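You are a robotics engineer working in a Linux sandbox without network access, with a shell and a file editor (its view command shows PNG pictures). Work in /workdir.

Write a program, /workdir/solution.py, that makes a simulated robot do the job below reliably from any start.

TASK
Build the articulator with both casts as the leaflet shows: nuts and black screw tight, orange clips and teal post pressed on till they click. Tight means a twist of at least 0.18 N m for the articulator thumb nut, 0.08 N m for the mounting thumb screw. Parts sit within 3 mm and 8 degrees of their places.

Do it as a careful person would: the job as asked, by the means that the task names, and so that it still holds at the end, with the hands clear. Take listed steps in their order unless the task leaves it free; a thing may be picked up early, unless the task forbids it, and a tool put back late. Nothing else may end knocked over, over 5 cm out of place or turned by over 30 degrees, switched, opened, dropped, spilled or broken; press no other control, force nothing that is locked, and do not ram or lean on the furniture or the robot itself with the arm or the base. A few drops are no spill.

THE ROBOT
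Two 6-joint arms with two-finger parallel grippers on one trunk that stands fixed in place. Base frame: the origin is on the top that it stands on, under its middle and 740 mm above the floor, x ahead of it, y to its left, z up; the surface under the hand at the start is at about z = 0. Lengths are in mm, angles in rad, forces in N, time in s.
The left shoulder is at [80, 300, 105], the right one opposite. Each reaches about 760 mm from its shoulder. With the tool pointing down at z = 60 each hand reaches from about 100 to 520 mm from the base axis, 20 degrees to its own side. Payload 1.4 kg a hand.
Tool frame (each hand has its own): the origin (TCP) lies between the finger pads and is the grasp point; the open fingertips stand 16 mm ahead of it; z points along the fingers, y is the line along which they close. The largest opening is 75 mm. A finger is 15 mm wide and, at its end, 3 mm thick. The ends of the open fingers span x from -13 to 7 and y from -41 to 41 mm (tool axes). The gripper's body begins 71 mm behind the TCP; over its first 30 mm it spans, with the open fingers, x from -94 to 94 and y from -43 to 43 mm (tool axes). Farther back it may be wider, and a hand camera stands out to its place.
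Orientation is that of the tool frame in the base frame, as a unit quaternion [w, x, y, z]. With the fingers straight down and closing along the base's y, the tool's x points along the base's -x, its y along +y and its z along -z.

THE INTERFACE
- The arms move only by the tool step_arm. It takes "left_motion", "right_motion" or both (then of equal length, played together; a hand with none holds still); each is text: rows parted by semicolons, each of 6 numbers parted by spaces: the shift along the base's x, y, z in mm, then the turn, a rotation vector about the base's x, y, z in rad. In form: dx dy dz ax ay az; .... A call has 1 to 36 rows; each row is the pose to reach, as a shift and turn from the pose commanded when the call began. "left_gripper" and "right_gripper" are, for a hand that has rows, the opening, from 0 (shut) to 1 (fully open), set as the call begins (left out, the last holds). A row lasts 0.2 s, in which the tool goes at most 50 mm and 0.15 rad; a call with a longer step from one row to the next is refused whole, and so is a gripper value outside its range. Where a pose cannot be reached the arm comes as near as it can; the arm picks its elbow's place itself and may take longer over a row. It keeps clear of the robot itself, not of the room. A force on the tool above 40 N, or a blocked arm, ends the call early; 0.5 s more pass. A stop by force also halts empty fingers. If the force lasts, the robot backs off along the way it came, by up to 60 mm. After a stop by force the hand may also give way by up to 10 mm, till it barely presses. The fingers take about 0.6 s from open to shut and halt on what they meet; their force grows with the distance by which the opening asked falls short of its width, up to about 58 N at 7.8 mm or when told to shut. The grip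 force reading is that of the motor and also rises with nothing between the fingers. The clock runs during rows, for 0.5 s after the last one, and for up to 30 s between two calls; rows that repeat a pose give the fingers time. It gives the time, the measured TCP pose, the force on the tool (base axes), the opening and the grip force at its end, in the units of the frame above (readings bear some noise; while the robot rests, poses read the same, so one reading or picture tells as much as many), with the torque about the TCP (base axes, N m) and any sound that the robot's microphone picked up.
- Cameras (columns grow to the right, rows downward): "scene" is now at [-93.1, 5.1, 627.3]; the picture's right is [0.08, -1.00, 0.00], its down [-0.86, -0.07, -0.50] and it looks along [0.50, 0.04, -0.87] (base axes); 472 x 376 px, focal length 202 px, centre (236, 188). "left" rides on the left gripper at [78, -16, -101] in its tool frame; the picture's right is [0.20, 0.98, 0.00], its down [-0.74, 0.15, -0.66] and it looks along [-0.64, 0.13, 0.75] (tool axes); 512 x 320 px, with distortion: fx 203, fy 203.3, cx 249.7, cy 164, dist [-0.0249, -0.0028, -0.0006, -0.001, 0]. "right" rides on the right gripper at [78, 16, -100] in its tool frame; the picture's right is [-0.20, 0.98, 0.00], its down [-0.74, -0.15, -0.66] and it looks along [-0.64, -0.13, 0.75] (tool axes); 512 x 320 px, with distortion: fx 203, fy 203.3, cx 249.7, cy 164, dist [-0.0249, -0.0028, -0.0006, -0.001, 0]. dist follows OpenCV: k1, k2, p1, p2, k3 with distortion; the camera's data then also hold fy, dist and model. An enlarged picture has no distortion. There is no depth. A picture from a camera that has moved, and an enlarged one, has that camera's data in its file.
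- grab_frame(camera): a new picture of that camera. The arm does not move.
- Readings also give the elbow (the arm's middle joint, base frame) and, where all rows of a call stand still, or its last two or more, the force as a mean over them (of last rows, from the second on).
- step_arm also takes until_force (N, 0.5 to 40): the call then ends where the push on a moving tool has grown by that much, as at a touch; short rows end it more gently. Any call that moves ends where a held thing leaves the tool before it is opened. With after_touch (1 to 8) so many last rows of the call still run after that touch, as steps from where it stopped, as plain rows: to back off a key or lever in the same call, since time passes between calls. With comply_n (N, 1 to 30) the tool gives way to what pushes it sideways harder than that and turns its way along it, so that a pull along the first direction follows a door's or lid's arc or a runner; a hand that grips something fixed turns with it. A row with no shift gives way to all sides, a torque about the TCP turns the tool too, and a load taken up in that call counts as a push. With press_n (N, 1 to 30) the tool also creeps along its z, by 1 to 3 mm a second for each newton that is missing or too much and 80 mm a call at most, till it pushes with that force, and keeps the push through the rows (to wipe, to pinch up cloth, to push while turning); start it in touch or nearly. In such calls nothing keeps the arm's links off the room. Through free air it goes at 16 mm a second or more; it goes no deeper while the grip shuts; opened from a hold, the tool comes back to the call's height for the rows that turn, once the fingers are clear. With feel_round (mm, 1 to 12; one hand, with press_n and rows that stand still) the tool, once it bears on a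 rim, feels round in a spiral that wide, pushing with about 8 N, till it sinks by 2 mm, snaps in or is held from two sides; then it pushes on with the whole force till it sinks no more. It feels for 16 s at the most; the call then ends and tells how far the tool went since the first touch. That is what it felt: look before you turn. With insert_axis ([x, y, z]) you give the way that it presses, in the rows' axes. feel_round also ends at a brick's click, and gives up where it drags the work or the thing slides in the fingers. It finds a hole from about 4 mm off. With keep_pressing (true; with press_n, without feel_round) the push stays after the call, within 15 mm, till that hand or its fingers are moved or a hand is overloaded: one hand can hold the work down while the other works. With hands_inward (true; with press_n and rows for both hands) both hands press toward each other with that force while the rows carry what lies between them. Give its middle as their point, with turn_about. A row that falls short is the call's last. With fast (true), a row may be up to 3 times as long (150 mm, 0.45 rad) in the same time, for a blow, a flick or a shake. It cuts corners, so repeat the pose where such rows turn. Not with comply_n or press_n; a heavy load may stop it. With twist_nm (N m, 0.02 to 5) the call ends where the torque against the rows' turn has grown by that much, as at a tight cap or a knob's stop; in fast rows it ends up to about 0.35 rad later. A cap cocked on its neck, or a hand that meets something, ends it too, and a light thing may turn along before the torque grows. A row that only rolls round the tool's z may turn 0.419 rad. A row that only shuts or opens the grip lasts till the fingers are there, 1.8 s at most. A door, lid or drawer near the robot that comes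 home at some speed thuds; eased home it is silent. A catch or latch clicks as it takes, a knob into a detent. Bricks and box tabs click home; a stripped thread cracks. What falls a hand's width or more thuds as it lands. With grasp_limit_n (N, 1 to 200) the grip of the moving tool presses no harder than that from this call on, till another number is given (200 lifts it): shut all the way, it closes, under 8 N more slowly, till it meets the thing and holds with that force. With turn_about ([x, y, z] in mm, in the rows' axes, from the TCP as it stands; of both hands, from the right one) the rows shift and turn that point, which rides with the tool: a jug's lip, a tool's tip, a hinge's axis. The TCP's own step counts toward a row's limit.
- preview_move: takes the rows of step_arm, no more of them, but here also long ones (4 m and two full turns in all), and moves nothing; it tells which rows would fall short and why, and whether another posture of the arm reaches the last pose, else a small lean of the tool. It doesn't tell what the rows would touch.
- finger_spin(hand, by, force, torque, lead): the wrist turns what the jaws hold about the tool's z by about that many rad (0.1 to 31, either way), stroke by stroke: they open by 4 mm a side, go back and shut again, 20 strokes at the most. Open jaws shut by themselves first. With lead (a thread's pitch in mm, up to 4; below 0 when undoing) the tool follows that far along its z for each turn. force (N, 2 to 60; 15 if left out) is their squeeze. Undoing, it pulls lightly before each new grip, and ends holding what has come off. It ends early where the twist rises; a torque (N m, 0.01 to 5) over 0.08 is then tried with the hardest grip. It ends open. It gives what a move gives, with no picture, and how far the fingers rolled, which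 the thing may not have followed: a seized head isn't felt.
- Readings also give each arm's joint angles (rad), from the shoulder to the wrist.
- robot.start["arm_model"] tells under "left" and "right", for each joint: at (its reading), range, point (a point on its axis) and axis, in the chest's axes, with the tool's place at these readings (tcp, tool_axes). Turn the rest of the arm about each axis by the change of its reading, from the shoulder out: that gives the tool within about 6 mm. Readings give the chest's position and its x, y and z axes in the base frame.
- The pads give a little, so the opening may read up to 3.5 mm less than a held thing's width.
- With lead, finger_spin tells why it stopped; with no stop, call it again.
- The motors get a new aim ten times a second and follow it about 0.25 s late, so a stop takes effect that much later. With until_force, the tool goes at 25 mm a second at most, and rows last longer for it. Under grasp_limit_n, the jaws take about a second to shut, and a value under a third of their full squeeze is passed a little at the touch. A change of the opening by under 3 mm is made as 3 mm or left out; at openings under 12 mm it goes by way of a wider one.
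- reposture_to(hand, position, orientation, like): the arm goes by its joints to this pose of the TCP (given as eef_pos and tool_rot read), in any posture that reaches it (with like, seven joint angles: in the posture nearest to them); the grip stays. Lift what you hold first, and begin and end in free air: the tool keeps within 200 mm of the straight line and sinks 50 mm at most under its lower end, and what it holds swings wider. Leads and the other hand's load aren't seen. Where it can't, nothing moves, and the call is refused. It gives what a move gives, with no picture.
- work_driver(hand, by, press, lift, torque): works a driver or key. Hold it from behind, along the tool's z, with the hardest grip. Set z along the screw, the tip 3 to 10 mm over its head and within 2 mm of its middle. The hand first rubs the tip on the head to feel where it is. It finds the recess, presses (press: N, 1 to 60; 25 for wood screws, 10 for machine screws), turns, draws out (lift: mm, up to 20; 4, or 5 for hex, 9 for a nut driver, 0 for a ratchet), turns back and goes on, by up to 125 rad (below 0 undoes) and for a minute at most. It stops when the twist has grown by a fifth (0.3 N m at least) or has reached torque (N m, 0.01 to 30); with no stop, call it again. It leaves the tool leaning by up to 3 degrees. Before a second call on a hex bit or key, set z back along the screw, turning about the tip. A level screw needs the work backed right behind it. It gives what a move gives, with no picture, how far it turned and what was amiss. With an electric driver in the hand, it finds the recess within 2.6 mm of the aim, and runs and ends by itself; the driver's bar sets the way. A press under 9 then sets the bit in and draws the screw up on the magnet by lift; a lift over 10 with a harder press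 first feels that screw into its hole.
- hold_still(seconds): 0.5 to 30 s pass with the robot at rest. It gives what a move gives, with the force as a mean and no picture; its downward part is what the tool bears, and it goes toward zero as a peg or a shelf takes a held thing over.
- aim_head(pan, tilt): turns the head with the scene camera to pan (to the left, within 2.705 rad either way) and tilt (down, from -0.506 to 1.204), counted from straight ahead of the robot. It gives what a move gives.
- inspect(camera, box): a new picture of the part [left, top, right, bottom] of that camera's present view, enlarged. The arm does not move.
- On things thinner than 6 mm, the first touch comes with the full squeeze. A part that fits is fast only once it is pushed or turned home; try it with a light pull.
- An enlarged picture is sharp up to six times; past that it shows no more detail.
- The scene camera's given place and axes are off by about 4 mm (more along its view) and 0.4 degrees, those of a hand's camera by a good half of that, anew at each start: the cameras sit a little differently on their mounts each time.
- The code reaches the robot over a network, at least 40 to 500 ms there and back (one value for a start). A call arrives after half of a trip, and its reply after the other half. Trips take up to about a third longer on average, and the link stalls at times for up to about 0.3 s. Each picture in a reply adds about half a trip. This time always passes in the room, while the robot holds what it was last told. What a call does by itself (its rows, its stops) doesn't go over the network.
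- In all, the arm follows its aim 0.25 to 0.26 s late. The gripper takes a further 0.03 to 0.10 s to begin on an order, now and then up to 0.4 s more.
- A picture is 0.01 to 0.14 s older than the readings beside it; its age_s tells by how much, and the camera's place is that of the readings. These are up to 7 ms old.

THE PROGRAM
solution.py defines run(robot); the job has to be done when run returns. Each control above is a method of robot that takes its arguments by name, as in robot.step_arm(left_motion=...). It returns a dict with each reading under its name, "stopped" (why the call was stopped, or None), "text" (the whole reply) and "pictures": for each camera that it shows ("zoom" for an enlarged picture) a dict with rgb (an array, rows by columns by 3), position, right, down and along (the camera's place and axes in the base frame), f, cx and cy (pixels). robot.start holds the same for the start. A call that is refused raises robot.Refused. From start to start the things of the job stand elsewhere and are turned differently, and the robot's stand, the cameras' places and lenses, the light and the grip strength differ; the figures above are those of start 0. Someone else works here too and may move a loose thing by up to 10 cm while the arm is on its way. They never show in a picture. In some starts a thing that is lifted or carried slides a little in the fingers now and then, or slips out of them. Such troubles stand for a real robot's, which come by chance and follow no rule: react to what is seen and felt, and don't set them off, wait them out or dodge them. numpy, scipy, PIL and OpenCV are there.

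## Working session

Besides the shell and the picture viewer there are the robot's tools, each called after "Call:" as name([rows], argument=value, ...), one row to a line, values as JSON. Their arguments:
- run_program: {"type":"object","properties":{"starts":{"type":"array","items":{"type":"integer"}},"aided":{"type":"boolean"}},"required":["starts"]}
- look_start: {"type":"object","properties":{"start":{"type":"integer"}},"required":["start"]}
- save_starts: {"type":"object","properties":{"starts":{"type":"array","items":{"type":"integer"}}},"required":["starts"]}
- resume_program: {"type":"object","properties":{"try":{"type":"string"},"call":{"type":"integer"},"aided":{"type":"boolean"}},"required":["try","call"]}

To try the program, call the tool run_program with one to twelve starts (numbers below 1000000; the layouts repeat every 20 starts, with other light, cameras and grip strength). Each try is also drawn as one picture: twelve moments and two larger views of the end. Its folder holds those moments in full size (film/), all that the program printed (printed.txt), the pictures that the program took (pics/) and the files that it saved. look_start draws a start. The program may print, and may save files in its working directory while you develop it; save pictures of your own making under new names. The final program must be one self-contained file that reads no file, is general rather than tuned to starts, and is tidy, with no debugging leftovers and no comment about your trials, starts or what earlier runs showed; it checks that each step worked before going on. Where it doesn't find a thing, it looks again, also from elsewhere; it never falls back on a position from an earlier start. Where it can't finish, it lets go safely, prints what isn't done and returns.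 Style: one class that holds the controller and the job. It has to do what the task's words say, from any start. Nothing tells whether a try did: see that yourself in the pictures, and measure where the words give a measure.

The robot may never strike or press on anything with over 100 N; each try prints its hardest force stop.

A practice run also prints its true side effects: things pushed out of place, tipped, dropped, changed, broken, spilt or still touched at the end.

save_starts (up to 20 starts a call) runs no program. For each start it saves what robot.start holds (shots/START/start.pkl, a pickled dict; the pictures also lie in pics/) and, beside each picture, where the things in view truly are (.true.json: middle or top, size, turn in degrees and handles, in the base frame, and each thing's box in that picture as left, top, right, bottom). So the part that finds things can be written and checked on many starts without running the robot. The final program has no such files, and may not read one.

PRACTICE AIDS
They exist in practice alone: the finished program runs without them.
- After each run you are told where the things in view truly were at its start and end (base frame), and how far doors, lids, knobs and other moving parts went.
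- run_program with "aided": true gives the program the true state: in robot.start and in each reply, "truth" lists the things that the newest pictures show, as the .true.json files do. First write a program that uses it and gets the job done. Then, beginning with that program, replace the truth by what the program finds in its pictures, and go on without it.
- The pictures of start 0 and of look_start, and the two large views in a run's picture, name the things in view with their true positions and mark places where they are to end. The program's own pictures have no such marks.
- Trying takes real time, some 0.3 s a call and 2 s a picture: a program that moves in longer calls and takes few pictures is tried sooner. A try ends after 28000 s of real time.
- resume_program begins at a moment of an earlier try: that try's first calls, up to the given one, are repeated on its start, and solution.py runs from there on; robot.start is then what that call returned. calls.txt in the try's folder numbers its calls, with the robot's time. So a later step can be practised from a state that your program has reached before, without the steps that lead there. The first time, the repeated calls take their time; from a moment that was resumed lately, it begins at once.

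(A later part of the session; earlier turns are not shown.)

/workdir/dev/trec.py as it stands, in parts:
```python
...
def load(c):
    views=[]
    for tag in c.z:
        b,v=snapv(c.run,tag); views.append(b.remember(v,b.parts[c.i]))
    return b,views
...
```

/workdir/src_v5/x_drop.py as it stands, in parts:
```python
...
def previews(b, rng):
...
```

```bash
cd /workdir && sed -n 450,889p src/act.py; cat src/end.py
```

```text
            if slant * DEG < topples - 7 * DEG:
                cost = 25 * slant * DEG / topples
            if (apply(where @ grip.tool, corners)[:, 2] - sag).min() > -0.5:
                found.append((cost + abs(roll) / 4, where))
        return sorted(found, key=lambda stance: stance[0])

    def place_to_lay(self, part, grip, spots):
        """The cost and pose of the best way to lay down a held part. The hand is tilted sideways if it can be,
        with room to take the part again tilted the other way."""
        best = np.inf, None
        for (cost, stance), spot, degrees in product(self.stances(part, grip)[:3], spots, (90, -90, 60, -60, 0)):
            cost += (90 - abs(degrees)) / 6
            if cost < best[0]:
                yaw = self.bearing(grip.hand, spot) + degrees * DEG
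                where = spot @ flat(0, 0, 0, yaw - heading(spot)) @ stance
                cost += self.to_lay(grip, part, where)
                if cost < best[0] and lean(stance) > 60 * DEG:
                    again = pose(spot[:3, 3] + [0, 0, 25], pointing_down(yaw, -35 * DEG * np.sign((stance @ grip.tool)[0, 2])))
                    cost += min(self.awkwardness(grip.hand, again, grip.width + 18, 0, part), 25)
                best = min(best, (cost, where), key=lambda option: option[0])
        return best

    def turnover(self, part):
        """A grip and a pose on the mat to bring a part to, so that it lies more nearly upright or at least free."""
        lies, best, options = self.where(part), (np.inf, None, None), []
        spots = {hand.name: self.free_spots(part, [hand])[:10] for hand in self.hands}
        for grip in self.odd_grips(part, lies):
            options += [(grip.cost + cost, grip) for cost, _ in self.stances(part, grip)[:1]]
        takes = []
        for least, grip in sorted(options, key=lambda option: option[0]):
            if len(takes) < 6 or least < takes[5][0]:
                grip.cost += self.to_take(grip, part, lies)
                takes = sorted(takes + [(least + grip.cost, grip)], key=lambda take: take[0])
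        for least, grip in takes[:6]:
            if least < np.inf:
                cost, where = self.place_to_lay(part, grip, spots[grip.hand.name])
                best = min(best, (grip.cost + cost, grip, where), key=lambda option: option[0])
        return best

    # ------------------------------------------------------------------ taking a part

    def plan(self, part, direct):
        """A grip on a part, and the pose to lay it down in first if that grip isn't one to build it in with."""
        seat = self.seat(part)
        grip, spot = self.choose_grip(part, self.where(part), seat), None
        cost = grip.cost
        if cost > 25 and part.kind.stands and not direct:
            detour = self.changeover(part, seat)
            if detour[0] + 10 < cost:
                cost, grip, spot = detour
        if cost == np.inf:
            cost, grip, spot = self.turnover(part)
        if cost == np.inf:
            raise RuntimeError(f"no hand can take the {part.name}")
        return grip, spot

    def fetch(self, part):
        """Takes a part, if need be by way of free spots, so that it can be brought to its place."""
        detours = 0
        for _ in range(14):
            self.search(self.base)
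            self.search(part)
            grip, spot = self.plan(part, detours > 3)
            if self.pick(part, grip):
                if spot is None:
                    return grip
                detours += 1
                self.set_down(part, grip, spot)
        raise RuntimeError(f"the {part.name} couldn't be taken")

    def pick(self, part, grip):
        hand, tool = grip.hand, self.where(part) @ grip.tool
        self.park(self.other(hand))
        above = apply(self.where(part), part.kind.shape.points)[:, 2].max() - apply(tool, [0, 0, 16])[2] + 20
        opening = next((opening for opening in (grip.width + 18, grip.width + 14) if self.gaps(
            hand, tool, self.gripper(hand, opening), (part, self.mat)).min() > 2), grip.width + 10)
        self.travel(hand, raised(tool, above), opening)
        self.jostle(part, 1.5, 0, 2)
        if self.near(part, grip, 2) and self.near(part, grip, 0) and self.grasp(part, grip):
            if part.kind in (SLEEVE, ARM) and not part.fallen:
                self.trestles.append((part.kind.shape, self.where(part)))
            return True
        self.balked.append((hand, tool))
        self.look_again(hand, part)
        return False

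    def look_again(self, hand, part):
        """Backs off from a part that isn't where it was thought to be, and looks for it round there."""
        self.lose(part, False)
        self.travel(hand, raised(self.where(hand), 50), WIDEST)
        if not part.fallen:
            self.seek(self.picture(hand.camera), part)

    def near(self, part, grip, height):
        """Looks at a part again, and if it is still there brings the open fingers to height over the grip."""
        self.jostle(part, 0.4, 0.1 * part.fallen, 0.5)
        if not self.look_at(grip.hand, part):
            return False
        self.rest_free(grip.hand)
        return self.glide(grip.hand, raised(self.where(part) @ grip.tool, height), 6)

    def holds(self, grip):
        return abs(grip.hand.width - grip.width + 1) < 4.5

    def grasp(self, part, grip):
        hand = grip.hand
        self.drive(hand, [self.aimed(hand)], 0, rest=8, grasp_limit_n=part.kind.squeeze)
        if self.holds(grip):
            hand.held, hand.grip = part, grip
            self.jostle(part, 1, 0.25, 2)
            self.attach(part, hand)
            if self.look_at(hand, part):
                return True
        self.let_go(grip)
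        return False

    def let_go(self, grip):
        hand = grip.hand
        if hand.held:
            self.attach(hand.held, None)
        hand.held = None
        self.drive(hand, [self.aimed(hand)], grip.width + 10, rest=4)

    def carrying(self, part, where):
        """The tool's pose that puts a held part at a pose."""
        return where @ inverse(self.relative(part, part.parent)[0])

    def still_held(self, part, grip, also=()):
        """Looks at the part in the fingers, in which it may have moved a little."""
        self.loosen(part, (0.3, 0.1, 0.3), (0.2, 0.6, 0.2), inverse(part.anchor) @ up(8))
        return self.holds(grip) and self.look_at(grip.hand, part, also)

    def set_down(self, part, grip, spot):
        hand = grip.hand
        self.travel(hand, self.carrying(part, up(12) @ spot))
        self.still_held(part, grip)
        self.glide(hand, self.carrying(part, up(-4) @ spot), 3)
        self.let_go(grip)
        self.assume(part, spot, (2, 2, 0.05), (0.05, 0.05, 2))
        if lean(spot) > 3 * DEG or not self.look_at(hand, part):
            self.lose(part, True)
            self.glide(hand, raised(self.where(hand), 25), 4)

    def put_aside(self, hand):
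        """Lays down what a hand holds, to be looked for afresh."""
        part, grip = hand.held, hand.grip
        spot = self.place_to_lay(part, grip, self.free_spots(part, [hand])[:12])[1]
        if spot is None:
            raise RuntimeError(f"there is no place to lay down the {part.name}")
        self.set_down(part, grip, spot)
        self.lose(part, True)

    # ------------------------------------------------------------------ placing a part

    def seat(self, part, height=0.0):
        """The pose in which a part comes to rest on the articulator, or one so high over it. What goes onto
        the upper arm follows the arm's play, unless it is so far through that it leads the arm."""
        place = part.place @ up(part.proud + height)
        if part.kind.on_arm and height > part.kind.entry - 20:
            arm = self.relative(self.upper_arm, self.base)[0]
            place = flat(*arm[:2, 3], 0, heading(arm)) @ place
        return self.where(self.base) @ place

    def misfit(self, part, height=0.0):
        """How far a part's mating features lie beside and above where they would be so high over its seat."""
        miss = inverse(self.seat(part, height)) @ self.where(part)
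        turned = abs(heading(miss)) * (part.kind.symmetry > 0)
        return norm(miss[:2, 3]) + part.kind.span * turned + 10 * lean(miss), miss[2, 3]

    def nudge(self):
        """Allows for what the hand's work may do to the articulator and the loose parts on it."""
        self.loosen(self.base, (0.15, 0.15, 0), (0, 0, 0.1))
        for part in self.family(self.base)[1:]:
            part.anchor = part.anchor @ twist(self.state[part.slot])
            self.forget(part.slot, [0.4, 0.4, 0.1, 0.1 * DEG, 0.1 * DEG, 0.5 * DEG])

    def line_up(self, part, grip, hover):
        """Brings the held part to hover so high over its seat, looking and correcting in turn."""
        hand = grip.hand
        for attempt in range(6):
            self.nudge()
            guide = apply(self.seat(part, hover - 16), np.c_[box(30, 30), np.zeros(4)])
            if not self.still_held(part, grip, [guide]):
                return False
            if not self.base.known:
                self.search(self.base)
                self.travel(hand, self.carrying(part, self.seat(part, hover)))
                continue
            self.rest_free(hand, 1 / (attempt + 1))
            beside, above = self.misfit(part, hover)
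            if beside < 0.7 + 0.2 * attempt and abs(above) < 3:
                break
            goal = self.carrying(part, self.seat(part, hover))
            self.drive(hand, self.run_up(hand, self.solve(hand, goal, self.joints(hand))[0]))
        return True

    def wiggle(self, part, hand, where, radius):
        postures = [self.aimed(hand)]
        for x, y in np.vstack([circle(radius, corners=10), circle(radius / 2, corners=6), (0, 0)]):
            turned = x * y / radius / max(part.kind.span, 15)
            postures.append(self.solve(hand, self.carrying(part, where @ flat(x, y, 0, turned)), postures[-1])[0])
        self.drive(hand, postures)

    def sink(self, part, grip, height, enough):
        """Lowers the held part to a height over its seat, wiggling it where it catches. Tells whether it got
        low enough."""
        hand = grip.hand
        self.glide(hand, self.carrying(part, self.seat(part, height)), 2 if height > part.kind.entry - 22 else 5)
        for radius in (1.5, 2.5, None):
            self.nudge()
            if not self.still_held(part, grip):
                return False
            if self.misfit(part, enough)[1] < 0:
                return True
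            if radius:
                self.wiggle(part, hand, self.seat(part, height - 2), radius)
        return False

    def lower(self, part, grip):
        """Lowers the lined-up part onto its seat. Tells whether it got there."""
        entry = part.kind.entry
        if entry > 16 and not self.sink(part, grip, entry - 9, entry - 4):
            return False
        if part.kind is PIN and not (self.sink(part, grip, 8, 16) and self.line_up(part, grip, 5)):
            return False
        return self.sink(part, grip, -5, 2)

    def put(self, part, grip):
        """Brings a held part to its seat and leaves it there. Tells whether it then sits as it should."""
        hand, hover = grip.hand, part.kind.entry + 4
        part.place = part.place @ min(self.likenesses(part.kind),
                                      key=lambda turned: self.to_seat(grip, part, self.seat(part) @ turned))
        self.travel(hand, self.carrying(part, self.seat(part, hover)))
        self.clicked, seated = False, False
        for _ in range(4):
            if not self.line_up(part, grip, hover):
                break
            seated = self.lower(part, grip) and (not part.kind.clicks or self.press(part, hand))
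            if seated:
                break
            self.glide(hand, self.carrying(part, self.seat(part, hover)))
        if not seated:
            self.put_aside(hand)
            return False
        self.relax(hand)
        self.let_go(grip)
        return self.sits(part, hand)

    def sits(self, part, hand):
        """Looks at a part that was let go. If it is on its seat, it counts as built in from now on."""
        self.nudge()
        self.attach(part, self.base)
        self.loosen(part, (0.5, 0.5, 1), (1, 1, 1))
        if not (self.look_at(hand, part) or self.refit(self.picture(hand.camera), part, (6, 6, 3), (10, 10, 10))):
            self.lose(part, True)
            return False
        beside, above = self.misfit(part)
        if beside > 3 + part.kind.span / 40 + (part.kind is PIN) or above > 2.4:
            self.attach(part, None)
            part.fallen = True
            return False
        self.settle(part)
        return True

    def settle(self, part):
        seat = inverse(self.where(self.base)) @ self.seat(part)
        self.expect(part, seat, (0.6, 0.6, 0.5), (0.3, 0.3, 2 if part.kind.symmetry else 100))

    # ------------------------------------------------------------------ making a part fast

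    def press(self, part, hand):
        """Pushes the held part straight down, harder and harder, until it clicks. Tells whether it did."""
        start = self.joints(hand)
        screws = self.posture(hand, start)[2]
        levers = (screws[:3] + cross(screws[3:].T, self.where(part)[:3, 3]).T)[2] / 1000
        for force in range(10, 43, 4):
            if self.clicked or not self.drive(hand, [start - force * levers / STIFFNESS], rest=1):
                break
        self.drive(hand, [start])
        if self.clicked:
            part.proud = 0.0
        return self.clicked

    def longest_stroke(self, part, centre, opening):
        """The hand and the tool's headings, 5 degrees apart, of the longest clockwise roll about a point."""
        best = None, []
        for leaning in (3, 9):
            for hand in self.hands:
                run = []
                for yaw in self.bearing(hand, pose(centre)) + DEG * np.arange(120, -121, -5):
                    joints, miss = self.solve(hand, pose(centre, pointing_down(yaw, 0)))
                    where = self.posture(hand, joints)[0]
                    free = (miss < leaning and self.awkwardness(hand, where, opening, 0, part) < 25
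                            and self.gaps(hand, where, self.gripper(hand, opening), [part]).min() > 2.5)
                    run = run + [yaw] if free else []
                    best = max(best, (hand, run), key=lambda stroke: len(stroke[1]))
            if len(best[1]) > 18:
                break
        if len(best[1]) < 8:
            raise RuntimeError(f"no hand can turn the {part.name}")
        return best

    def astride(self, part, yaw):
        """The tool's pose with the fingers beside the head of a nut or screw."""
        return pose(apply(self.where(self.base) @ part.place, [0, 0, part.kind.tips + 17]), pointing_down(yaw, 0))

    def reach_round(self, part, opening):
        """Brings open fingers beside a nut or screw. Returns the hand and the headings of its stroke."""
        for _ in range(4):
            self.search(self.base)
            hand, yaws = self.longest_stroke(part, self.astride(part, 0)[:3, 3], opening)
            self.park(self.other(hand))
            self.travel(hand, up(28) @ self.astride(part, yaws[0]), opening)
            self.look_at(hand, part)
            if self.base.known and self.glide(hand, self.astride(part, yaws[0]), 5):
                self.look_at(hand, part)
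                return hand, yaws
        raise RuntimeError(f"the fingers don't get round the {part.name}")

    def rolling(self, part, hand, yaws, depth):
        """Postures that roll the tool about a nut or screw, bearing down on it so that the base keeps its hold."""
        postures = [None]
        for yaw in yaws:
            postures.append(self.solve(hand, up(-depth) @ self.astride(part, yaw), postures[-1])[0])
        return postures[1:]

    def clamp(self, part, hand, yaw):
        """Shuts the fingers hard on a nut or screw. Tells whether they hold it."""
        self.drive(hand, self.rolling(part, hand, [yaw], 0), 0, rest=6, grasp_limit_n=200)
        return abs(hand.width - part.kind.grips[0][3] + 1) < 3.5

    def spin(self, part, hand, yaws):
        """Turns a clamped nut or screw by one stroke. Tells whether it resisted."""
        return not self.drive(hand, self.rolling(part, hand, yaws[:1] * 2 + yaws, 7), rest=1, twist_nm=0.12)

    def tighten(self, part, hand, yaw):
        """Turns a clamped nut or screw in small steps while the base stays put. Tells whether the wanted twist
        was felt."""
        facing, twists = heading(self.where(self.base)), [0.0]
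        for joints in self.rolling(part, hand, yaw - DEG * np.arange(0, 36, 1.2), 7):
            if not self.drive(hand, [joints], rest=0):
                break
            twists.append(hand.torque[2])
            if min(twists[-2:]) > part.kind.torque:
                return True
            if len(twists) % 3 == 0:
                self.loosen(self.base, (0.7, 0.7, 0), (0, 0, 1))
                self.picture(hand.camera)
                if not self.base.known or np.cos(heading(self.where(self.base)) - facing) < np.cos(1.5 * DEG):
                    break
        return False

    def turn_back(self, part, hand, yaws, opening):
        """Lets go of a nut or screw, rolls back to where a stroke begins and looks how far down it is."""
        self.relax(hand)
        postures = self.rolling(part, hand, yaws, 0)
        reached = np.argmin([abs(joints[5] - hand.joints[5]) for joints in postures])
        postures = [self.joints(hand)] * 2 + postures[reached::-4] + postures[:1]
        if self.drive(hand, postures, opening, rest=4, fast=True):
            self.rest_free(hand, 0.4 if reached > len(yaws) - 3 else 1)
        self.nudge()
        self.loosen(part, (0, 0, 0.7), (0, 0, 0))
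        self.look_at(hand, part)

    def screw_down(self, part):
        """Turns a nut or screw until it is snug on its seat, and then tight. Tells whether it got so."""
        opening = part.kind.grips[0][3] + 14
        for _ in range(3):
            (hand, yaws), snug = self.reach_round(part, opening), False
            for _ in range(6 + 700 // len(yaws)):
                if not (self.base.known and self.clamp(part, hand, yaws[0])):
                    break
                resisted = self.tighten(part, hand, yaws[0]) if snug else self.spin(part, hand, yaws)
                self.turn_back(part, hand, yaws, opening)
                down = resisted and self.misfit(part)[1] + part.proud < 2
                if down and snug:
                    part.proud = 0.0
                    if part.kind.on_arm:
                        self.straighten(part, hand, opening)
                    return self.sits(part, hand)
                snug = down
            self.glide(hand, up(28) @ self.where(hand), opening=opening)
        return False

    def straighten(self, screw, hand, opening):
        """With the fingers round the screw, shifts it sideways until the upper arm lies along the base."""
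        tool = self.where(hand)
        for attempt in range(6):
            self.nudge()
            self.look_at(hand, self.upper_arm)
            aside = apply(self.relative(self.upper_arm, self.base)[0], [-62, 0, 0])[1]
            if abs(aside) < 1.2 + 0.1 * attempt:
                break
            tool[:2, 3] = self.where(screw)[:2, 3]
            self.glide(hand, tool, opening=0, rest=5, grasp_limit_n=18)
            shift = -(aside / 2 + np.sign(aside) * (2 + attempt / 2)) * self.where(self.base)[:3, 1]
            self.glide(hand, pose(shift) @ tool, 1)
            self.drive(hand, [self.joints(hand)], opening, rest=3)

    # ------------------------------------------------------------------ the job

    def step(self, part):
        """Builds in one part, beginning again where something goes wrong on the way."""
        for _ in range(7):
            try:
                for hand in self.hands:
                    if hand.held:
                        self.put_aside(hand)
                if part.parent is self.base or self.put(part, self.fetch(part)):
                    if not part.kind.torque or self.screw_down(part):
                        return
            except InterruptedError as trouble:
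                print(f"Trying again: {trouble}.")
        raise RuntimeError(f"the {part.name} doesn't go into its place")

    def withdraw(self):
        """Lays down whatever the hands still hold and takes them clear of the work."""
        for hand in sorted(self.hands, key=lambda hand: abs(self.where(hand)[1, 3])):
            try:
                if hand.held:
                    self.put_aside(hand)
                self.park(hand)
            except (RuntimeError, InterruptedError, self.robot.Refused) as trouble:
                print(f"The {hand.name} hand isn't clear: {trouble}.")

    def work(self):
        if not self.mat.known:
            self.survey()
        for part in self.parts[self.done:]:
            self.step(part)
            self.done += 1

    def build(self):
        try:
            self.work()
        except (RuntimeError, InterruptedError, self.robot.Refused) as trouble:
            print(f"Giving up: {trouble}.")
        self.withdraw()
        missing = [part.name for part in self.parts[self.done:]]
        print("Not done: " + ", ".join(missing) + "." if missing else "The articulator is built.")


def run(robot):
    Builder(robot).build()
```

```bash
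cd /workdir && cat src/wrap.py src/dbg.py src/x_rec.py src/x_body.py dev/make.py dev/snapl.py dev/ed.py
```

```text
import pickle, base64, zlib, time, traceback
class Dev(Builder):
    def __init__(self, robot):
        self.n = 0; self.log = []; self.t = 0; self.nv = 0
        super().__init__(robot)
    def say(self, *a): print(f'[{self.n} {self.t:.0f}s]', *a)
    def call(self, control, **kw):
        self.n += 1
        r = super().call(control, **kw)
        self.t = r.get('time', self.t)
        self.log.append((control, kw, {k: v for k, v in r.items() if LOG or k != 'pictures'}))
        odd = {k: v for k, v in r.items() if not k.startswith(('left_', 'right_', 'chest', 'head', 'time', 'text', 'pictures', 'truth')) and v and 'joints allow' not in k}
        if odd: self.say(control, {k: v for k, v in odd.items() if not k.startswith('stopped ')})
        return r
    def take_in(self, view):
        h = view.camera.parent; T0 = self.where(view.camera); kn = [t for t in self.things if t.known]
        held = h.held if h and h.held and h.held.parent is h else None
        if held: H0 = self.relative(held, h)[0]
        before = pickle.dumps(self.memory())
        ok = super().take_in(view)
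        lost = [t.name for t in kn if not t.known]
        weak = [k for k, v in view.hits.items() if len(v) >= 40 and v.mean() < 0.55]
        if lost or not ok or weak:
            pickle.dump(dict(pickle.loads(before), view={k: v.name if k == 'camera' else {} if k in ('hits', 'gradients') else np.uint8(v) if k == 'rgb' else v for k, v in vars(view).items() if k != 'image'}), open(f'snap_v{self.n}.pkl', 'wb'))
        if VERBOSE or lost or not ok or weak:
            self.say('  pic', view.camera.name[0], int(view.focal[0]), '' if ok else 'BAD', fmt(inverse(T0) @ self.where(view.camera)).round(1), sup(view), f'LOST {lost}' if lost else '',
                     f'inhand {fmt(inverse(H0) @ self.relative(held, h)[0]).round(1)}' if held else '')
        if OVERLAY or lost or not ok or weak: cv2.imwrite(f'ov_{self.n:04d}.jpg', overlay(self, view, 1.5)[..., ::-1])
        return ok
    def seek(self, view, thing):
        ok = super().seek(view, thing)
        if ok and (self.done or VERBOSE > 1): self.say('  found', thing.name, fmt(self.where(thing)).round(1))
        return ok
    def choose_grip(self, part, lies, seat):
        t = time.process_time(); g = super().choose_grip(part, lies, seat)
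        if g.cost < np.inf:
            T = (seat if lies is None else lies) @ g.tool
            self.say('grip', part.name, g.hand.name, 'yaw', round(heading(T) / DEG % 360 - 180), 'tilt', round(180 - lean(T) / DEG), f'cost {g.cost:.1f} {time.process_time() - t:.1f}s', 'take' * (lies is not None), 'seat' * (seat is not None))
        else: self.say('no grip', part.name, f'{time.process_time() - t:.1f}s')
        return g
    def changeover(self, part, seat):
        r = super().changeover(part, seat); self.say('changeover', round(r[0], 1), None if r[2] is None else fmt(r[2])); return r
    def grasp(self, part, grip):
        ok = super().grasp(part, grip); hand = grip.hand
        self.say('grasp', ok, hand.width, 'tool miss', self.relative(hand, part)[0][:3, 3] - grip.tool[:3, 3], 'at', fmt(self.where(part)).round(1))
        return ok
    def misfit(self, part, height=0.):
        r = super().misfit(part, height); T = self.where(part); place = self.seat(part, height) @ up(-height)
        self.say('  misfit', round(r[0], 2), (T[:3, 3] - place[:3, 3]).round(1), fmt(inverse(place) @ T)[3:].round(1))
        return r
    def press(self, part, hand):
        n = self.n; r = super().press(part, hand); self.say('PRESS', r, [l[2][hand.name + '_wrist_force'][2] for l in self.log[n - self.n:]]); return r
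    def withdraw(self): self.snapshot('end'); super().withdraw()
    def straighten(self, *a):
        super().straighten(*a); self.say('arm', fmt(self.relative(self.upper_arm, self.base)[0]))
    def put_aside(self, hand): self.say('PUT ASIDE', hand.held.name, hand.width); super().put_aside(hand)
    def turnover(self, part):
        t = time.process_time(); c, g, w = r = super().turnover(part)
        if g is None: self.say('NO TURNOVER'); self.snapshot(f'nt{self.n}')
        else:
            T = self.where(part) @ g.tool; U = w @ g.tool
            self.say('TURNOVER', part.name, f'cost {c:.0f}', g.hand.name, 'w', round(g.width), 'lean', round(lean(self.where(part)) / DEG), '->', round(lean(w) / DEG), 'tilts', round(180 - lean(T) / DEG), round(180 - lean(U) / DEG), 'to', w[:2, 3].round(), f'{time.process_time() - t:.0f}s')
        return r
    def recognise(self, views, part, point):
        r = super().recognise(views, part, point)
        self.say('RECOGNISE', part.name, len(views), point[:2].round(), *((f'score {r.score:.2f} share {self.colour_share(views, part, r.where):.2f}', apply(r.where, (part.kind.shape.low + part.kind.shape.high) / 2).round(), 'lean', round(lean(r.where) / DEG)) if r else ()))
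        return r
    def remember(self, view, part):
        if hasattr(self.robot, 'step_arm'): self.nv += 1; self.keep(view, f'z{self.n}_{self.nv}')
        return super().remember(view, part)
    def keep(self, view, tag):
        pickle.dump(dict(self.memory(), view={k: v.name if k == 'camera' else {} if k in ('hits', 'gradients') else np.uint8(v) if k == 'rgb' else v for k, v in vars(view).items() if k != 'image'}), open(f'snap_{tag}.pkl', 'wb'))
    def wiggle(self, *a): self.say('WIGGLE', a[-1]); super().wiggle(*a)
    def longest_stroke(self, *a):
        h, y = r = super().longest_stroke(*a); self.say('stroke', h.name, round(y[0] / DEG), round(y[-1] / DEG)); return r
    def turn_back(self, part, hand, yaws, opening):
        super().turn_back(part, hand, yaws, opening)
        self.say('  stroke: part z', round(self.relative(part, self.base)[0][2, 3], 1), 'tool off', (self.where(hand) - self.astride(part, 0))[:3, 3].round(1), 'base', fmt(self.where(self.base))[[0, 1, 5]])
    def tighten(self, part, hand, last):
        n = self.n; r = super().tighten(part, hand, last)
        L = [l[2] for l in self.log[n - self.n:] if l[0] == 'step_arm']
        self.say('  TIGHTEN', r, [l[hand.name + '_ft_torque'][2] for l in L], 'J6', round((L[-1][hand.name + '_joint angles'][6] - L[0][hand.name + '_joint angles'][6]) / DEG, 1), 'w', L[0][hand.name + '_gripper_width'], hand.width); return r
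    def glide(self, hand, goal, *a, **kw):
        r = super().glide(hand, goal, *a, **kw)
        if hand.held and VERBOSE: self.say('  glide to z', round(goal[2, 3], 1), 'off', (self.where(hand) - goal)[:3, 3], (rotvec(self.where(hand) @ inverse(goal)) / DEG).round(1), 'F', hand.force)
        return r
    def expect(self, thing, relative, *a):
        self.say('placed', thing.name, fmt(self.relative(thing, self.base)[0]), 'base', fmt(self.where(self.base)))
        super().expect(thing, relative, *a)
    def frames(self): return self.things + [self.head] + [f for h in self.hands for f in (h.foot, h.camera)]
    def refit(self, view, thing, *a):
        ok = super().refit(view, thing, *a); self.say('REFIT', thing.name, ok, sup(view), fmt(self.where(thing))); return ok
    def search(self, thing):
        if not thing.known: self.say('SEARCH', thing.name)
        super().search(thing)
    def snapshot(self, tag): pickle.dump(self.memory(), open(f'snap_{tag}.pkl', 'wb')); self.say('SNAP', tag)
    def memory(self):
        return dict(places=[(p.place, p.proud) for p in self.parts], stands=self.trestles, fallen=[t.fallen for t in self.things], n=self.n, done=self.done, state=self.state, spread=self.spread, colours=self.mat_colours,
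                 frames=[(f.anchor, f.parent and f.parent.name, getattr(f, 'known', None)) for f in self.frames()],
                 hands=[{k: (v and v.name if k == 'held' else v) for k, v in vars(h).items() if k not in ('foot', 'camera', 'body', 'shapes', 'grip')} for h in self.hands])
    def restore(self, s):
        by = {f.name: f for f in self.things + self.hands}; self.trestles = s.get('stands', [])
        for t, v in zip(self.things, s.get('fallen', [])): t.fallen = v
        self.n, self.done, self.state, self.spread, self.mat_colours = s['n'], s['done'], s['state'], s['spread'], s['colours']
        for f, (a, p, k) in zip(self.frames(), s['frames']): f.anchor, f.parent, f.known = a, by.get(p), k
        for p, (a, b) in zip(self.parts, s.get('places', [])): p.place, p.proud = a, b
        for h, d in zip(self.hands, s['hands']):
            vars(h).update(d); h.held = by.get(h.held); h.shapes = {}; h.body = self.gripper(h, h.width)
    def step(self, part):
        self.snapshot(self.done)
        if self.done >= STOP: raise StopIteration
        if not self.done: self.say('unknown', [t.name for t in self.things if not t.known])
        super().step(part)
def run(robot):
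    if SNAP:
        real = robot
        class Proxy:
            start = pickle.loads(zlib.decompress(base64.b64decode(START)))
            def __getattr__(self, k): return getattr(real, k)
        robot = Proxy()
    pickle.dump({**robot.start, 'pictures': {c: {k: v for k, v in p.items() if k != 'rgb'} for c, p in robot.start['pictures'].items()}}, open('start.pkl', 'wb'))
    b = Dev(robot)
    if SNAP: b.restore(pickle.loads(zlib.decompress(base64.b64decode(SNAP))))
    t = time.time()
    try: (EXPERIMENT or Dev.build)(b)
    except StopIteration: pass
    except Exception: print(traceback.format_exc()[-1500:]); b.snapshot('fail')
    print('real clock', time.strftime('%H:%M:%S'))
    print('real time', round(time.time() - t), 'cpu', round(time.process_time()))
    if LOG: pickle.dump(b.log, open('log.pkl', 'wb'))


np.set_printoptions(precision=2, suppress=True, linewidth=220)
def overlay(b, view, sc=2):
    im = cv2.resize(view.rgb.astype(np.uint8), None, fx=sc, fy=sc, interpolation=cv2.INTER_CUBIC)
    for l in b.outlines(view, b.shown(), 5, True):
        for u in (project(view, l.points) + .5) * sc - .5:
            cv2.circle(im, (int(round(u[0] * 8)), int(round(u[1] * 8))), 7, (255, 0, 0), -1, cv2.LINE_AA, 3)
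    return im
def tile(ims, cols, out):
    w = max(i.shape[1] for i in ims); h = max(i.shape[0] for i in ims)
    W = np.zeros((h * ((len(ims) + cols - 1) // cols), w * cols, 3), np.uint8)
    for k, i in enumerate(ims): W[k // cols * h:k // cols * h + i.shape[0], k % cols * w:k % cols * w + i.shape[1]] = i
    cv2.imwrite(out, W[..., ::-1])
def fmt(T): return np.r_[T[:3, 3], rotvec(T) / DEG]
def short(n): return n.split()[0][:3] + (n[n.index('(') + 1:-1] if '(' in n else '')
def sup(view): return ' '.join(f'{short(k)}:{int(100*v)}' for k, v in ((k, v.mean()) for k, v in view.hits.items() if len(v) >= 14))

WORD = dict(zip([k.name for k in (SLEEVE,BRIDGE,NUT,LOWER_PLATE,TABLE,LOWER_CAST,WAX,UPPER_CAST,UPPER_PLATE,ARM,CLIP,POST,PIN,SCREW)],'sleeve,bridge,thumb nut,lower mounting,pin table,lower study,wax,upper study,upper mounting,upper arm,clip,post,incisal,screw'.split(',')))
def true_now(b, part):
    for l in b.log[::-1]:
        T = l[2].get('truth')
        if T: return [(t.get('centre'), t.get('tilt')) for t in (T['things'] if isinstance(T, dict) else T) if WORD[part.kind.name] in t.get('name', '')]
def tumble(b, part, grip, rng, tilt):
    hand = grip.hand
    for spot in b.free_spots(part, [hand])[:20]:
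        for side in rng.permutation([90, -90]):
            T = pose(spot[:3, 3] + [0, 0, 40], pointing_down(b.bearing(hand, spot) + side * DEG, tilt * DEG))
            T = up(max(8 - b.floor_gap(T, hand.body), 0)) @ T
            if b.awkwardness(hand, T, grip.width + 18, 0, part) < 30:
                b.travel(hand, T); b.attach(part, None); hand.held = None; b.lose(part, True)
                b.drive(hand, [b.aimed(hand)], grip.width + 15, rest=4); b.say('TUMBLED', part.name, T[:3, 3].round()); return
    raise RuntimeError('no tumble')
def experiment(b):
    rng = np.random.default_rng(int(b.robot.start['pictures']['scene']['rgb'].sum()))
    b.survey()
    for k in (POST, PIN, SCREW): k.on_arm = False
    old = Dev.examine
    def ex(self, part, point): r = old(self, part, point); self.say('  examined', r, true_now(self, part)); return r
    Dev.examine = ex
    w = np.array([2, 2, .7, 2, 2, 1, 3, .7, .7, 1, 1, 0, 2, 2, 4, 0, 0.]); order = sorted(rng.choice(17, N_DROPS, False, w / w.sum()))
    for i in order:
        part = b.parts[i]
        try:
            if not part.known: continue
            grip = b.choose_grip(part, b.where(part), None)
            if grip.cost == np.inf or not b.pick(part, grip): continue
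            tumble(b, part, grip, rng, rng.choice([-60, -75, -85]))
            grip = b.fetch(part)
            b.say('RECOVERED', part.name, true_now(b, part), 'lean', round(lean(b.where(part)) / DEG))
            spots = b.free_spots(part, [grip.hand]); spots = [s for s in spots if abs(s[1, 3]) > 200] or spots
            b.set_down(part, grip, b.place_to_lay(part, grip, spots[:10])[1])
        except (RuntimeError, InterruptedError, TypeError) as e:
            b.say('TROUBLE', part.name, e); b.snapshot(f't{i}'); b.withdraw()
    for hand in b.hands: b.park(hand)
    print(' ' * 2500)
N_DROPS = 4

def experiment(b):
    rng = np.random.default_rng(int(b.robot.start['pictures']['scene']['rgb'].sum()))
    b.survey(); L, R = b.hands; out = []
    b.travel(R, pose((250, -120, 130), pointing_down(90 * DEG, 50 * DEG)), WIDEST)
    for k, (yaw, w) in enumerate(((0, 30), (-90, 30), (-150, 75))):
        b.travel(L, pose((250 - 40 * (yaw == 0), 150, 100), pointing_down(yaw * DEG, 0)), w)
        b.keep(b.picture(R.camera), f'g{k}')
        b.keep(b.enlarge(b.picture(b.head), apply(b.where(L), L.body.points)), f'h{k}')
    b.park(R); b.park(L)
    for hand in b.hands:
        b.travel(hand, b.lookout(hand, 25, 25, 280), 30); n = 0
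        while n < 260:
            p = np.array([rng.uniform(90, 300), rng.uniform(-130, 130) if n % 3 else hand.foot.anchor[1, 3] + rng.uniform(-150, 150), rng.uniform(0, 45) if n % 4 else rng.uniform(45, 150)])
            T = pose(p, pointing_down(b.bearing(hand, pose(p)) + rng.uniform(-115, 115) * DEG, rng.uniform(-60, 60) * DEG))
            j, miss = b.solve(hand, T)
            if miss > .3 or b.self_gap(hand, j, hand.body) < 5 or b.floor_gap(T, hand.body) < -25: continue
            n += 1
            origin = b.kinematics(hand, hand.aim)[0]; W = b.kinematics(hand, j)[0]
            row = np.r_[W[:3, 3] - origin[:3, 3], rotvec(W @ inverse(origin))]
            first = row + np.r_[50, 0, 70, 0, 0, 0]
            r = b.robot.preview_move(**{hand.name + '_motion': '; '.join(' '.join(f'{v:.4f}' for v in w) for w in (first, row))}); b.n += 1
            out.append((hand.name, hand.width, j, r['text']))
        b.park(hand)
    pickle.dump(out, open('previews.pkl', 'wb')); b.snapshot('end')
import os,sys,pickle,zlib,base64,argparse,re
a=argparse.ArgumentParser(); a.add_argument('--snap'); a.add_argument('--stop',type=int,default=99); a.add_argument('-v',type=int,default=0); a.add_argument('--ov',type=int,default=0); a.add_argument('--log',type=int,default=0); a.add_argument('--exp'); a.add_argument('--final',action='store_true'); a=a.parse_args()
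R=lambda n:open(f'/workdir/src/{n}.py').read()
src=''.join(map(R,('geo','kit','see','act')))
if a.final: src+=R('end')
else:
    z=lambda o:base64.b64encode(zlib.compress(pickle.dumps(o))).decode(); snap=start=None
    if a.snap:
        run,tag=a.snap.split(':'); import glob; d=glob.glob(f'/workdir/runs/{run}*')[0]; s=pickle.load(open(f'{d}/snap_{tag}.pkl','rb')); snap=z(s); print(d,'call',s['n'])
        st=pickle.load(open(f'/workdir/shots/{d.split("start")[-1]}/start.pkl' if not os.path.exists(d+'/start.pkl') else d+'/start.pkl','rb'))
        for p in st['pictures'].values(): p.pop('rgb',0)
        start=z(st)
    src+=R('dbg')+R('wrap')+f'\nEXPERIMENT=None\nVERBOSE={a.v}\nOVERLAY={a.ov}\nLOG={a.log}\nSTOP={a.stop}\nSNAP={snap!r}\nSTART={start!r}\n'
    if a.exp: src+=R(a.exp)+'\nEXPERIMENT=experiment\n'
open('/workdir/solution.py','w').write(src); compile(src,'s','exec')
exec(open('/workdir/dev/load.py').read())
SNAP=None;VERBOSE=0;OVERLAY=0
exec(open('/workdir/src/wrap.py').read())
def snap(run,tag):
    d=glob.glob(f'/workdir/runs/{run}*')[0]
    b=Dev(Record(start=pickle.load(open(d+'/start.pkl' if os.path.exists(d+'/start.pkl') else '/workdir/shots/0/start.pkl','rb')))); b.restore(pickle.load(open(f'{d}/snap_{tag}.pkl','rb'))); return b
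def snapv(run,tag):
    b=snap(run,tag); d=glob.glob(f'/workdir/runs/{run}*')[0]; v=Record(**pickle.load(open(f'{d}/snap_{tag}.pkl','rb'))['view'])
    v.camera={'scene':b.head,'left':b.hands[0].camera,'right':b.hands[1].camera}[v.camera]; v.rgb=np.float32(v.rgb); v.image=cv2.GaussianBlur(22*np.sqrt(v.rgb+10),(0,0),0.6); return b,v
class F:
    def __init__(s,n): s.p=f'/workdir/src/{n}.py'; s.s=open(s.p).read()
    def __enter__(s): return s
    def __exit__(s,t,*a):
        if t is None: open(s.p,'w').write(s.s)
    def rep(s,a,b):
        assert s.s.count(a)==1,(s.s.count(a),a); s.s=s.s.replace(a,b)
    def cut(s,a,b,new):
        assert s.s.count(a)==1,(s.s.count(a),a); i=s.s.index(a); j=s.s.index(b,i+1); s.s=s.s[:i]+new+s.s[j:]
```

```bash
cd /workdir && grep -n -i -B4 -A3 "body\|blocked" runs/030_start*/printed.txt | cut -c1-330 | head -120
```

```text
runs/030_start3/printed.txt-6-[47 124s] SNAP end
runs/030_start3/printed.txt-7-[47 124s] PUT ASIDE sleeve (2) 18.4
runs/030_start3/printed.txt-8-[58 155s] grip pin table (7) right yaw -30 tilt 15 cost 0.4 0.9s take 
runs/030_start3/printed.txt-9-[68 172s] grasp True 31.0 tool miss [-0.27  0.13 -1.72] at [ 266.4 -395.9    8.    -0.5    0.1   -0.4]
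runs/030_start3/printed.txt:10:[71 186s] step_arm {'right hand out of reach, approached as far as the arm can': "row 7 (row 7: the arm would meet the robot's body; short by 4.0 mm and 0.035 rad)"}
runs/030_start3/printed.txt:11:[72 187s] step_arm {'right hand out of reach, approached as far as the arm can': "row 2 (row 2: the arm would meet the robot's body; short by 5.0 mm and 0.052 rad)"}
runs/030_start3/printed.txt:12:[73 188s] step_arm {'right hand out of reach, approached as far as the arm can': "row 2 (row 2: the arm would meet the robot's body; short by 5.0 mm and 0.035 rad)"}
runs/030_start3/printed.txt-13-[73 188s] TROUBLE pin table (7) the right arm was stopped on its way
runs/030_start3/printed.txt-14-[73 188s] SNAP t6
runs/030_start3/printed.txt-15-[73 188s] SNAP end
--
runs/030_start3/printed.txt-33-[171 482s] changeover inf None
runs/030_start3/printed.txt-34-[171 482s] TURNOVER clip (13) cost 46 right w 15 lean 177 -> 90 tilts 45 45 to [191. -47.] 2s
runs/030_start3/printed.txt-35-[173 501s]   pic r 203  [ 0.6  0.2  0.4 -0.2  0.   0.1] mat:86 bas:54 sle1:81 bri3:73 thu5:68 upp11:95 upp12:86 cli13:77 cli14:68 pos15:90 rig:95  
runs/030_start3/printed.txt-36-[173 501s] REFIT base False mat:86 bas:69 sle1:81 bri3:73 thu5:68 upp11:95 upp12:86 cli13:77 cli14:68 pos15:90 rig:95 [236.13  85.56   7.87  -0.03   0.     0.11]
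runs/030_start3/printed.txt:37:[175 504s] step_arm {'right hand out of reach, approached as far as the arm can': "row 4 (row 4: the arm would meet the robot's body; short by 6.0 mm and 0.0 rad)"}
runs/030_start3/printed.txt-38-[177 510s] SEARCH base
runs/030_start3/printed.txt-39-[189 547s] SEARCH clip (13)
runs/030_start3/printed.txt-40-[197 581s]   pic r 203  [ 0.7 -0.4  0.1  0.1  0.2 -0.1] mat:93 bas:52 sle1:82 bri3:86 upp12:80 rig:100  
--
runs/030_start3/printed.txt-80-[375 1073s] no grip post (15) 0.0s
runs/030_start3/printed.txt-81-[375 1073s] grip post (15) left yaw 0 tilt 10 cost 0.7 1.0s  seat
runs/030_start3/printed.txt-82-[375 1073s] changeover inf None
runs/030_start3/printed.txt-83-[375 1073s] TURNOVER post (15) cost 2 right w 15 lean 91 -> 0 tilts 51 40 to [196. -90.] 3s
runs/030_start3/printed.txt:84:[379 1095s] step_arm {'right hand out of reach, approached as far as the arm can': "row 2 (row 2: the arm would meet the robot's body; short by 7.0 mm and 0.0 rad)"}
runs/030_start3/printed.txt-85-[381 1101s] SEARCH post (15)
runs/030_start3/printed.txt-86-[387 1122s]   pic r 203  [ 0.2 -0.2  0.6  0.1 -0.  -0. ] mat:95 bas:53 sle1:75 bri3:66 rig:100  
runs/030_start3/printed.txt-87-[391 1130s] RECOGNISE post (15) 3 [202.  -7.] score 0.58 share 0.99 [202.  -7.  16.] lean 91
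--
runs/030_start3/printed.txt-91-[393 1130s] grip post (15) left yaw 0 tilt 10 cost 0.7 1.0s  seat
runs/030_start3/printed.txt-92-[393 1130s] changeover inf None
runs/030_start3/printed.txt-93-[393 1130s] TURNOVER post (15) cost 8 left w 15 lean 92 -> 0 tilts 42 50 to [196. -10.] 3s
runs/030_start3/printed.txt-94-[405 1172s] grasp True 13.9 tool miss [ 0.79 -0.36 -0.21] at [ 214.5   -1.1   15.6  114.9   19.3 -109.6]
runs/030_start3/printed.txt:95:[408 1185s] step_arm {'left hand out of reach, approached as far as the arm can': "row 2 (row 2: the arm would meet the robot's body; short by 1.0 mm and 0.07 rad)"}
runs/030_start3/printed.txt:96:[410 1187s] step_arm {'left hand out of reach, approached as far as the arm can': "row 2 (row 2: the arm would meet the robot's body; short by 0.0 mm and 0.052 rad)"}
runs/030_start3/printed.txt:97:[412 1205s] step_arm {'stopped': 'stopped in row 29 (left hand): the arm was blocked; the commanded pose is now the measured one', 'stops so far': 1}
runs/030_start3/printed.txt-98-[412 1205s] TROUBLE post (15) the left arm was stopped on its way
runs/030_start3/printed.txt-99-[412 1205s] SNAP t14
runs/030_start3/printed.txt-100-[412 1205s] SNAP end
```

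```bash
cd /workdir && ls runs/030_start3 | head -50; head -5 runs/030_start3/calls.txt | cut -c1-300; python3 - <<'E'
import pickle
d=pickle.load(open('runs/031_start3/previews.pkl','rb'))
import collections,re
c=collections.Counter(re.sub(r'[-\d.]+','N',t) for _,_,_,t in d)
for k,v in c.most_common(20): print(v,k[:400].replace('\n',' | '))
E
```

```text
calls.txt
film
film.png
ov_0036.jpg
ov_0114.jpg
ov_0124.jpg
ov_0163.jpg
ov_0173.jpg
ov_0197.jpg
ov_0208.jpg
ov_0215.jpg
ov_0255.jpg
ov_0265.jpg
ov_0303.jpg
ov_0318.jpg
ov_0322.jpg
ov_0387.jpg
ov_0416.jpg
pics
printed.txt
snap_end.pkl
snap_t1.pkl
snap_t14.pkl
snap_t6.pkl
snap_v114.pkl
snap_v124.pkl
snap_v163.pkl
snap_v173.pkl
snap_v197.pkl
snap_v208.pkl
snap_v215.pkl
snap_v255.pkl
snap_v265.pkl
snap_v303.pkl
snap_v318.pkl
snap_v322.pkl
snap_v36.pkl
snap_v387.pkl
snap_v416.pkl
snap_z104_1.pkl
snap_z107_2.pkl
snap_z110_3.pkl
snap_z114_4.pkl
snap_z117_5.pkl
snap_z120_6.pkl
snap_z124_7.pkl
snap_z127_8.pkl
snap_z130_9.pkl
snap_z133_10.pkl
snap_z133_11.pkl
1 1.3 s aim_head
2 1.6 s grab_frame
3 2.4 s grab_frame
4 3.0 s inspect
5 9.7 s inspect
382 every row is in reach
34 left hand would fall short: row N (row N: joint N at its end (N is at the shoulder); short by N mm and N rad; another posture of the arm reaches the last pose)
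30 right hand would fall short: row N (row N: joint N at its end (N is at the shoulder); short by N mm and N rad; another posture of the arm reaches the last pose)
23 right hand would fall short: row N, N (row N: joint N at its end (N is at the shoulder); short by N mm and N rad; another posture of the arm reaches the last pose)
20 left hand would fall short: row N, N (row N: joint N at its end (N is at the shoulder); short by N mm and N rad; another posture of the arm reaches the last pose)
13 left hand would fall short: row N (row N: the arm would meet the robot's body; short by N mm and N rad; no clear posture reaches the last pose from here; it does with the tool turned by [N, N, N] rad about the base axes)
8 right hand would fall short: row N (row N: the arm would meet the robot's body; short by N mm and N rad; no clear posture reaches the last pose from here; it does with the tool turned by [N, N, N] rad about the base axes)
2 right hand would fall short: row N, N (row N: joint N at its end (N is at the shoulder); short by N mm and N rad; no clear posture reaches the last pose from here; it does with the tool turned by [N, N, N] rad about the base axes)
2 right hand would fall short: row N (row N: the arm would meet the robot's body; short by N mm and N rad; no clear posture reaches the last pose from here)
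1 left hand would fall short: row N, N (row N: joint N at its end (N is at the shoulder); short by N mm and N rad; no clear posture reaches the last pose from here; it does with the tool turned by [N, N, N] rad about the base axes)
1 left hand would fall short: row N (row N: joint N at its end (N is at the shoulder); short by N mm and N rad; no clear posture reaches the last pose from here; it does with the tool turned by [N, N, N] rad about the base axes)
1 left hand would fall short: row N, N (row N: the arm would meet the robot's body; short by N mm and N rad; no clear posture reaches the last pose from here)
1 left hand would fall short: row N, N (row N: the arm would meet the robot's body; short by N mm and N rad; another posture of the arm reaches the last pose)
1 left hand would fall short: row N (row N: the arm would meet the robot's body; short by N mm and N rad; no clear posture reaches the last pose from here)
1 right hand would fall short: row N, N (row N: the arm would meet the robot's body; short by N mm and N rad; no clear posture reaches the last pose from here; it does with the tool turned by [N, N, N] rad about the base axes)
```

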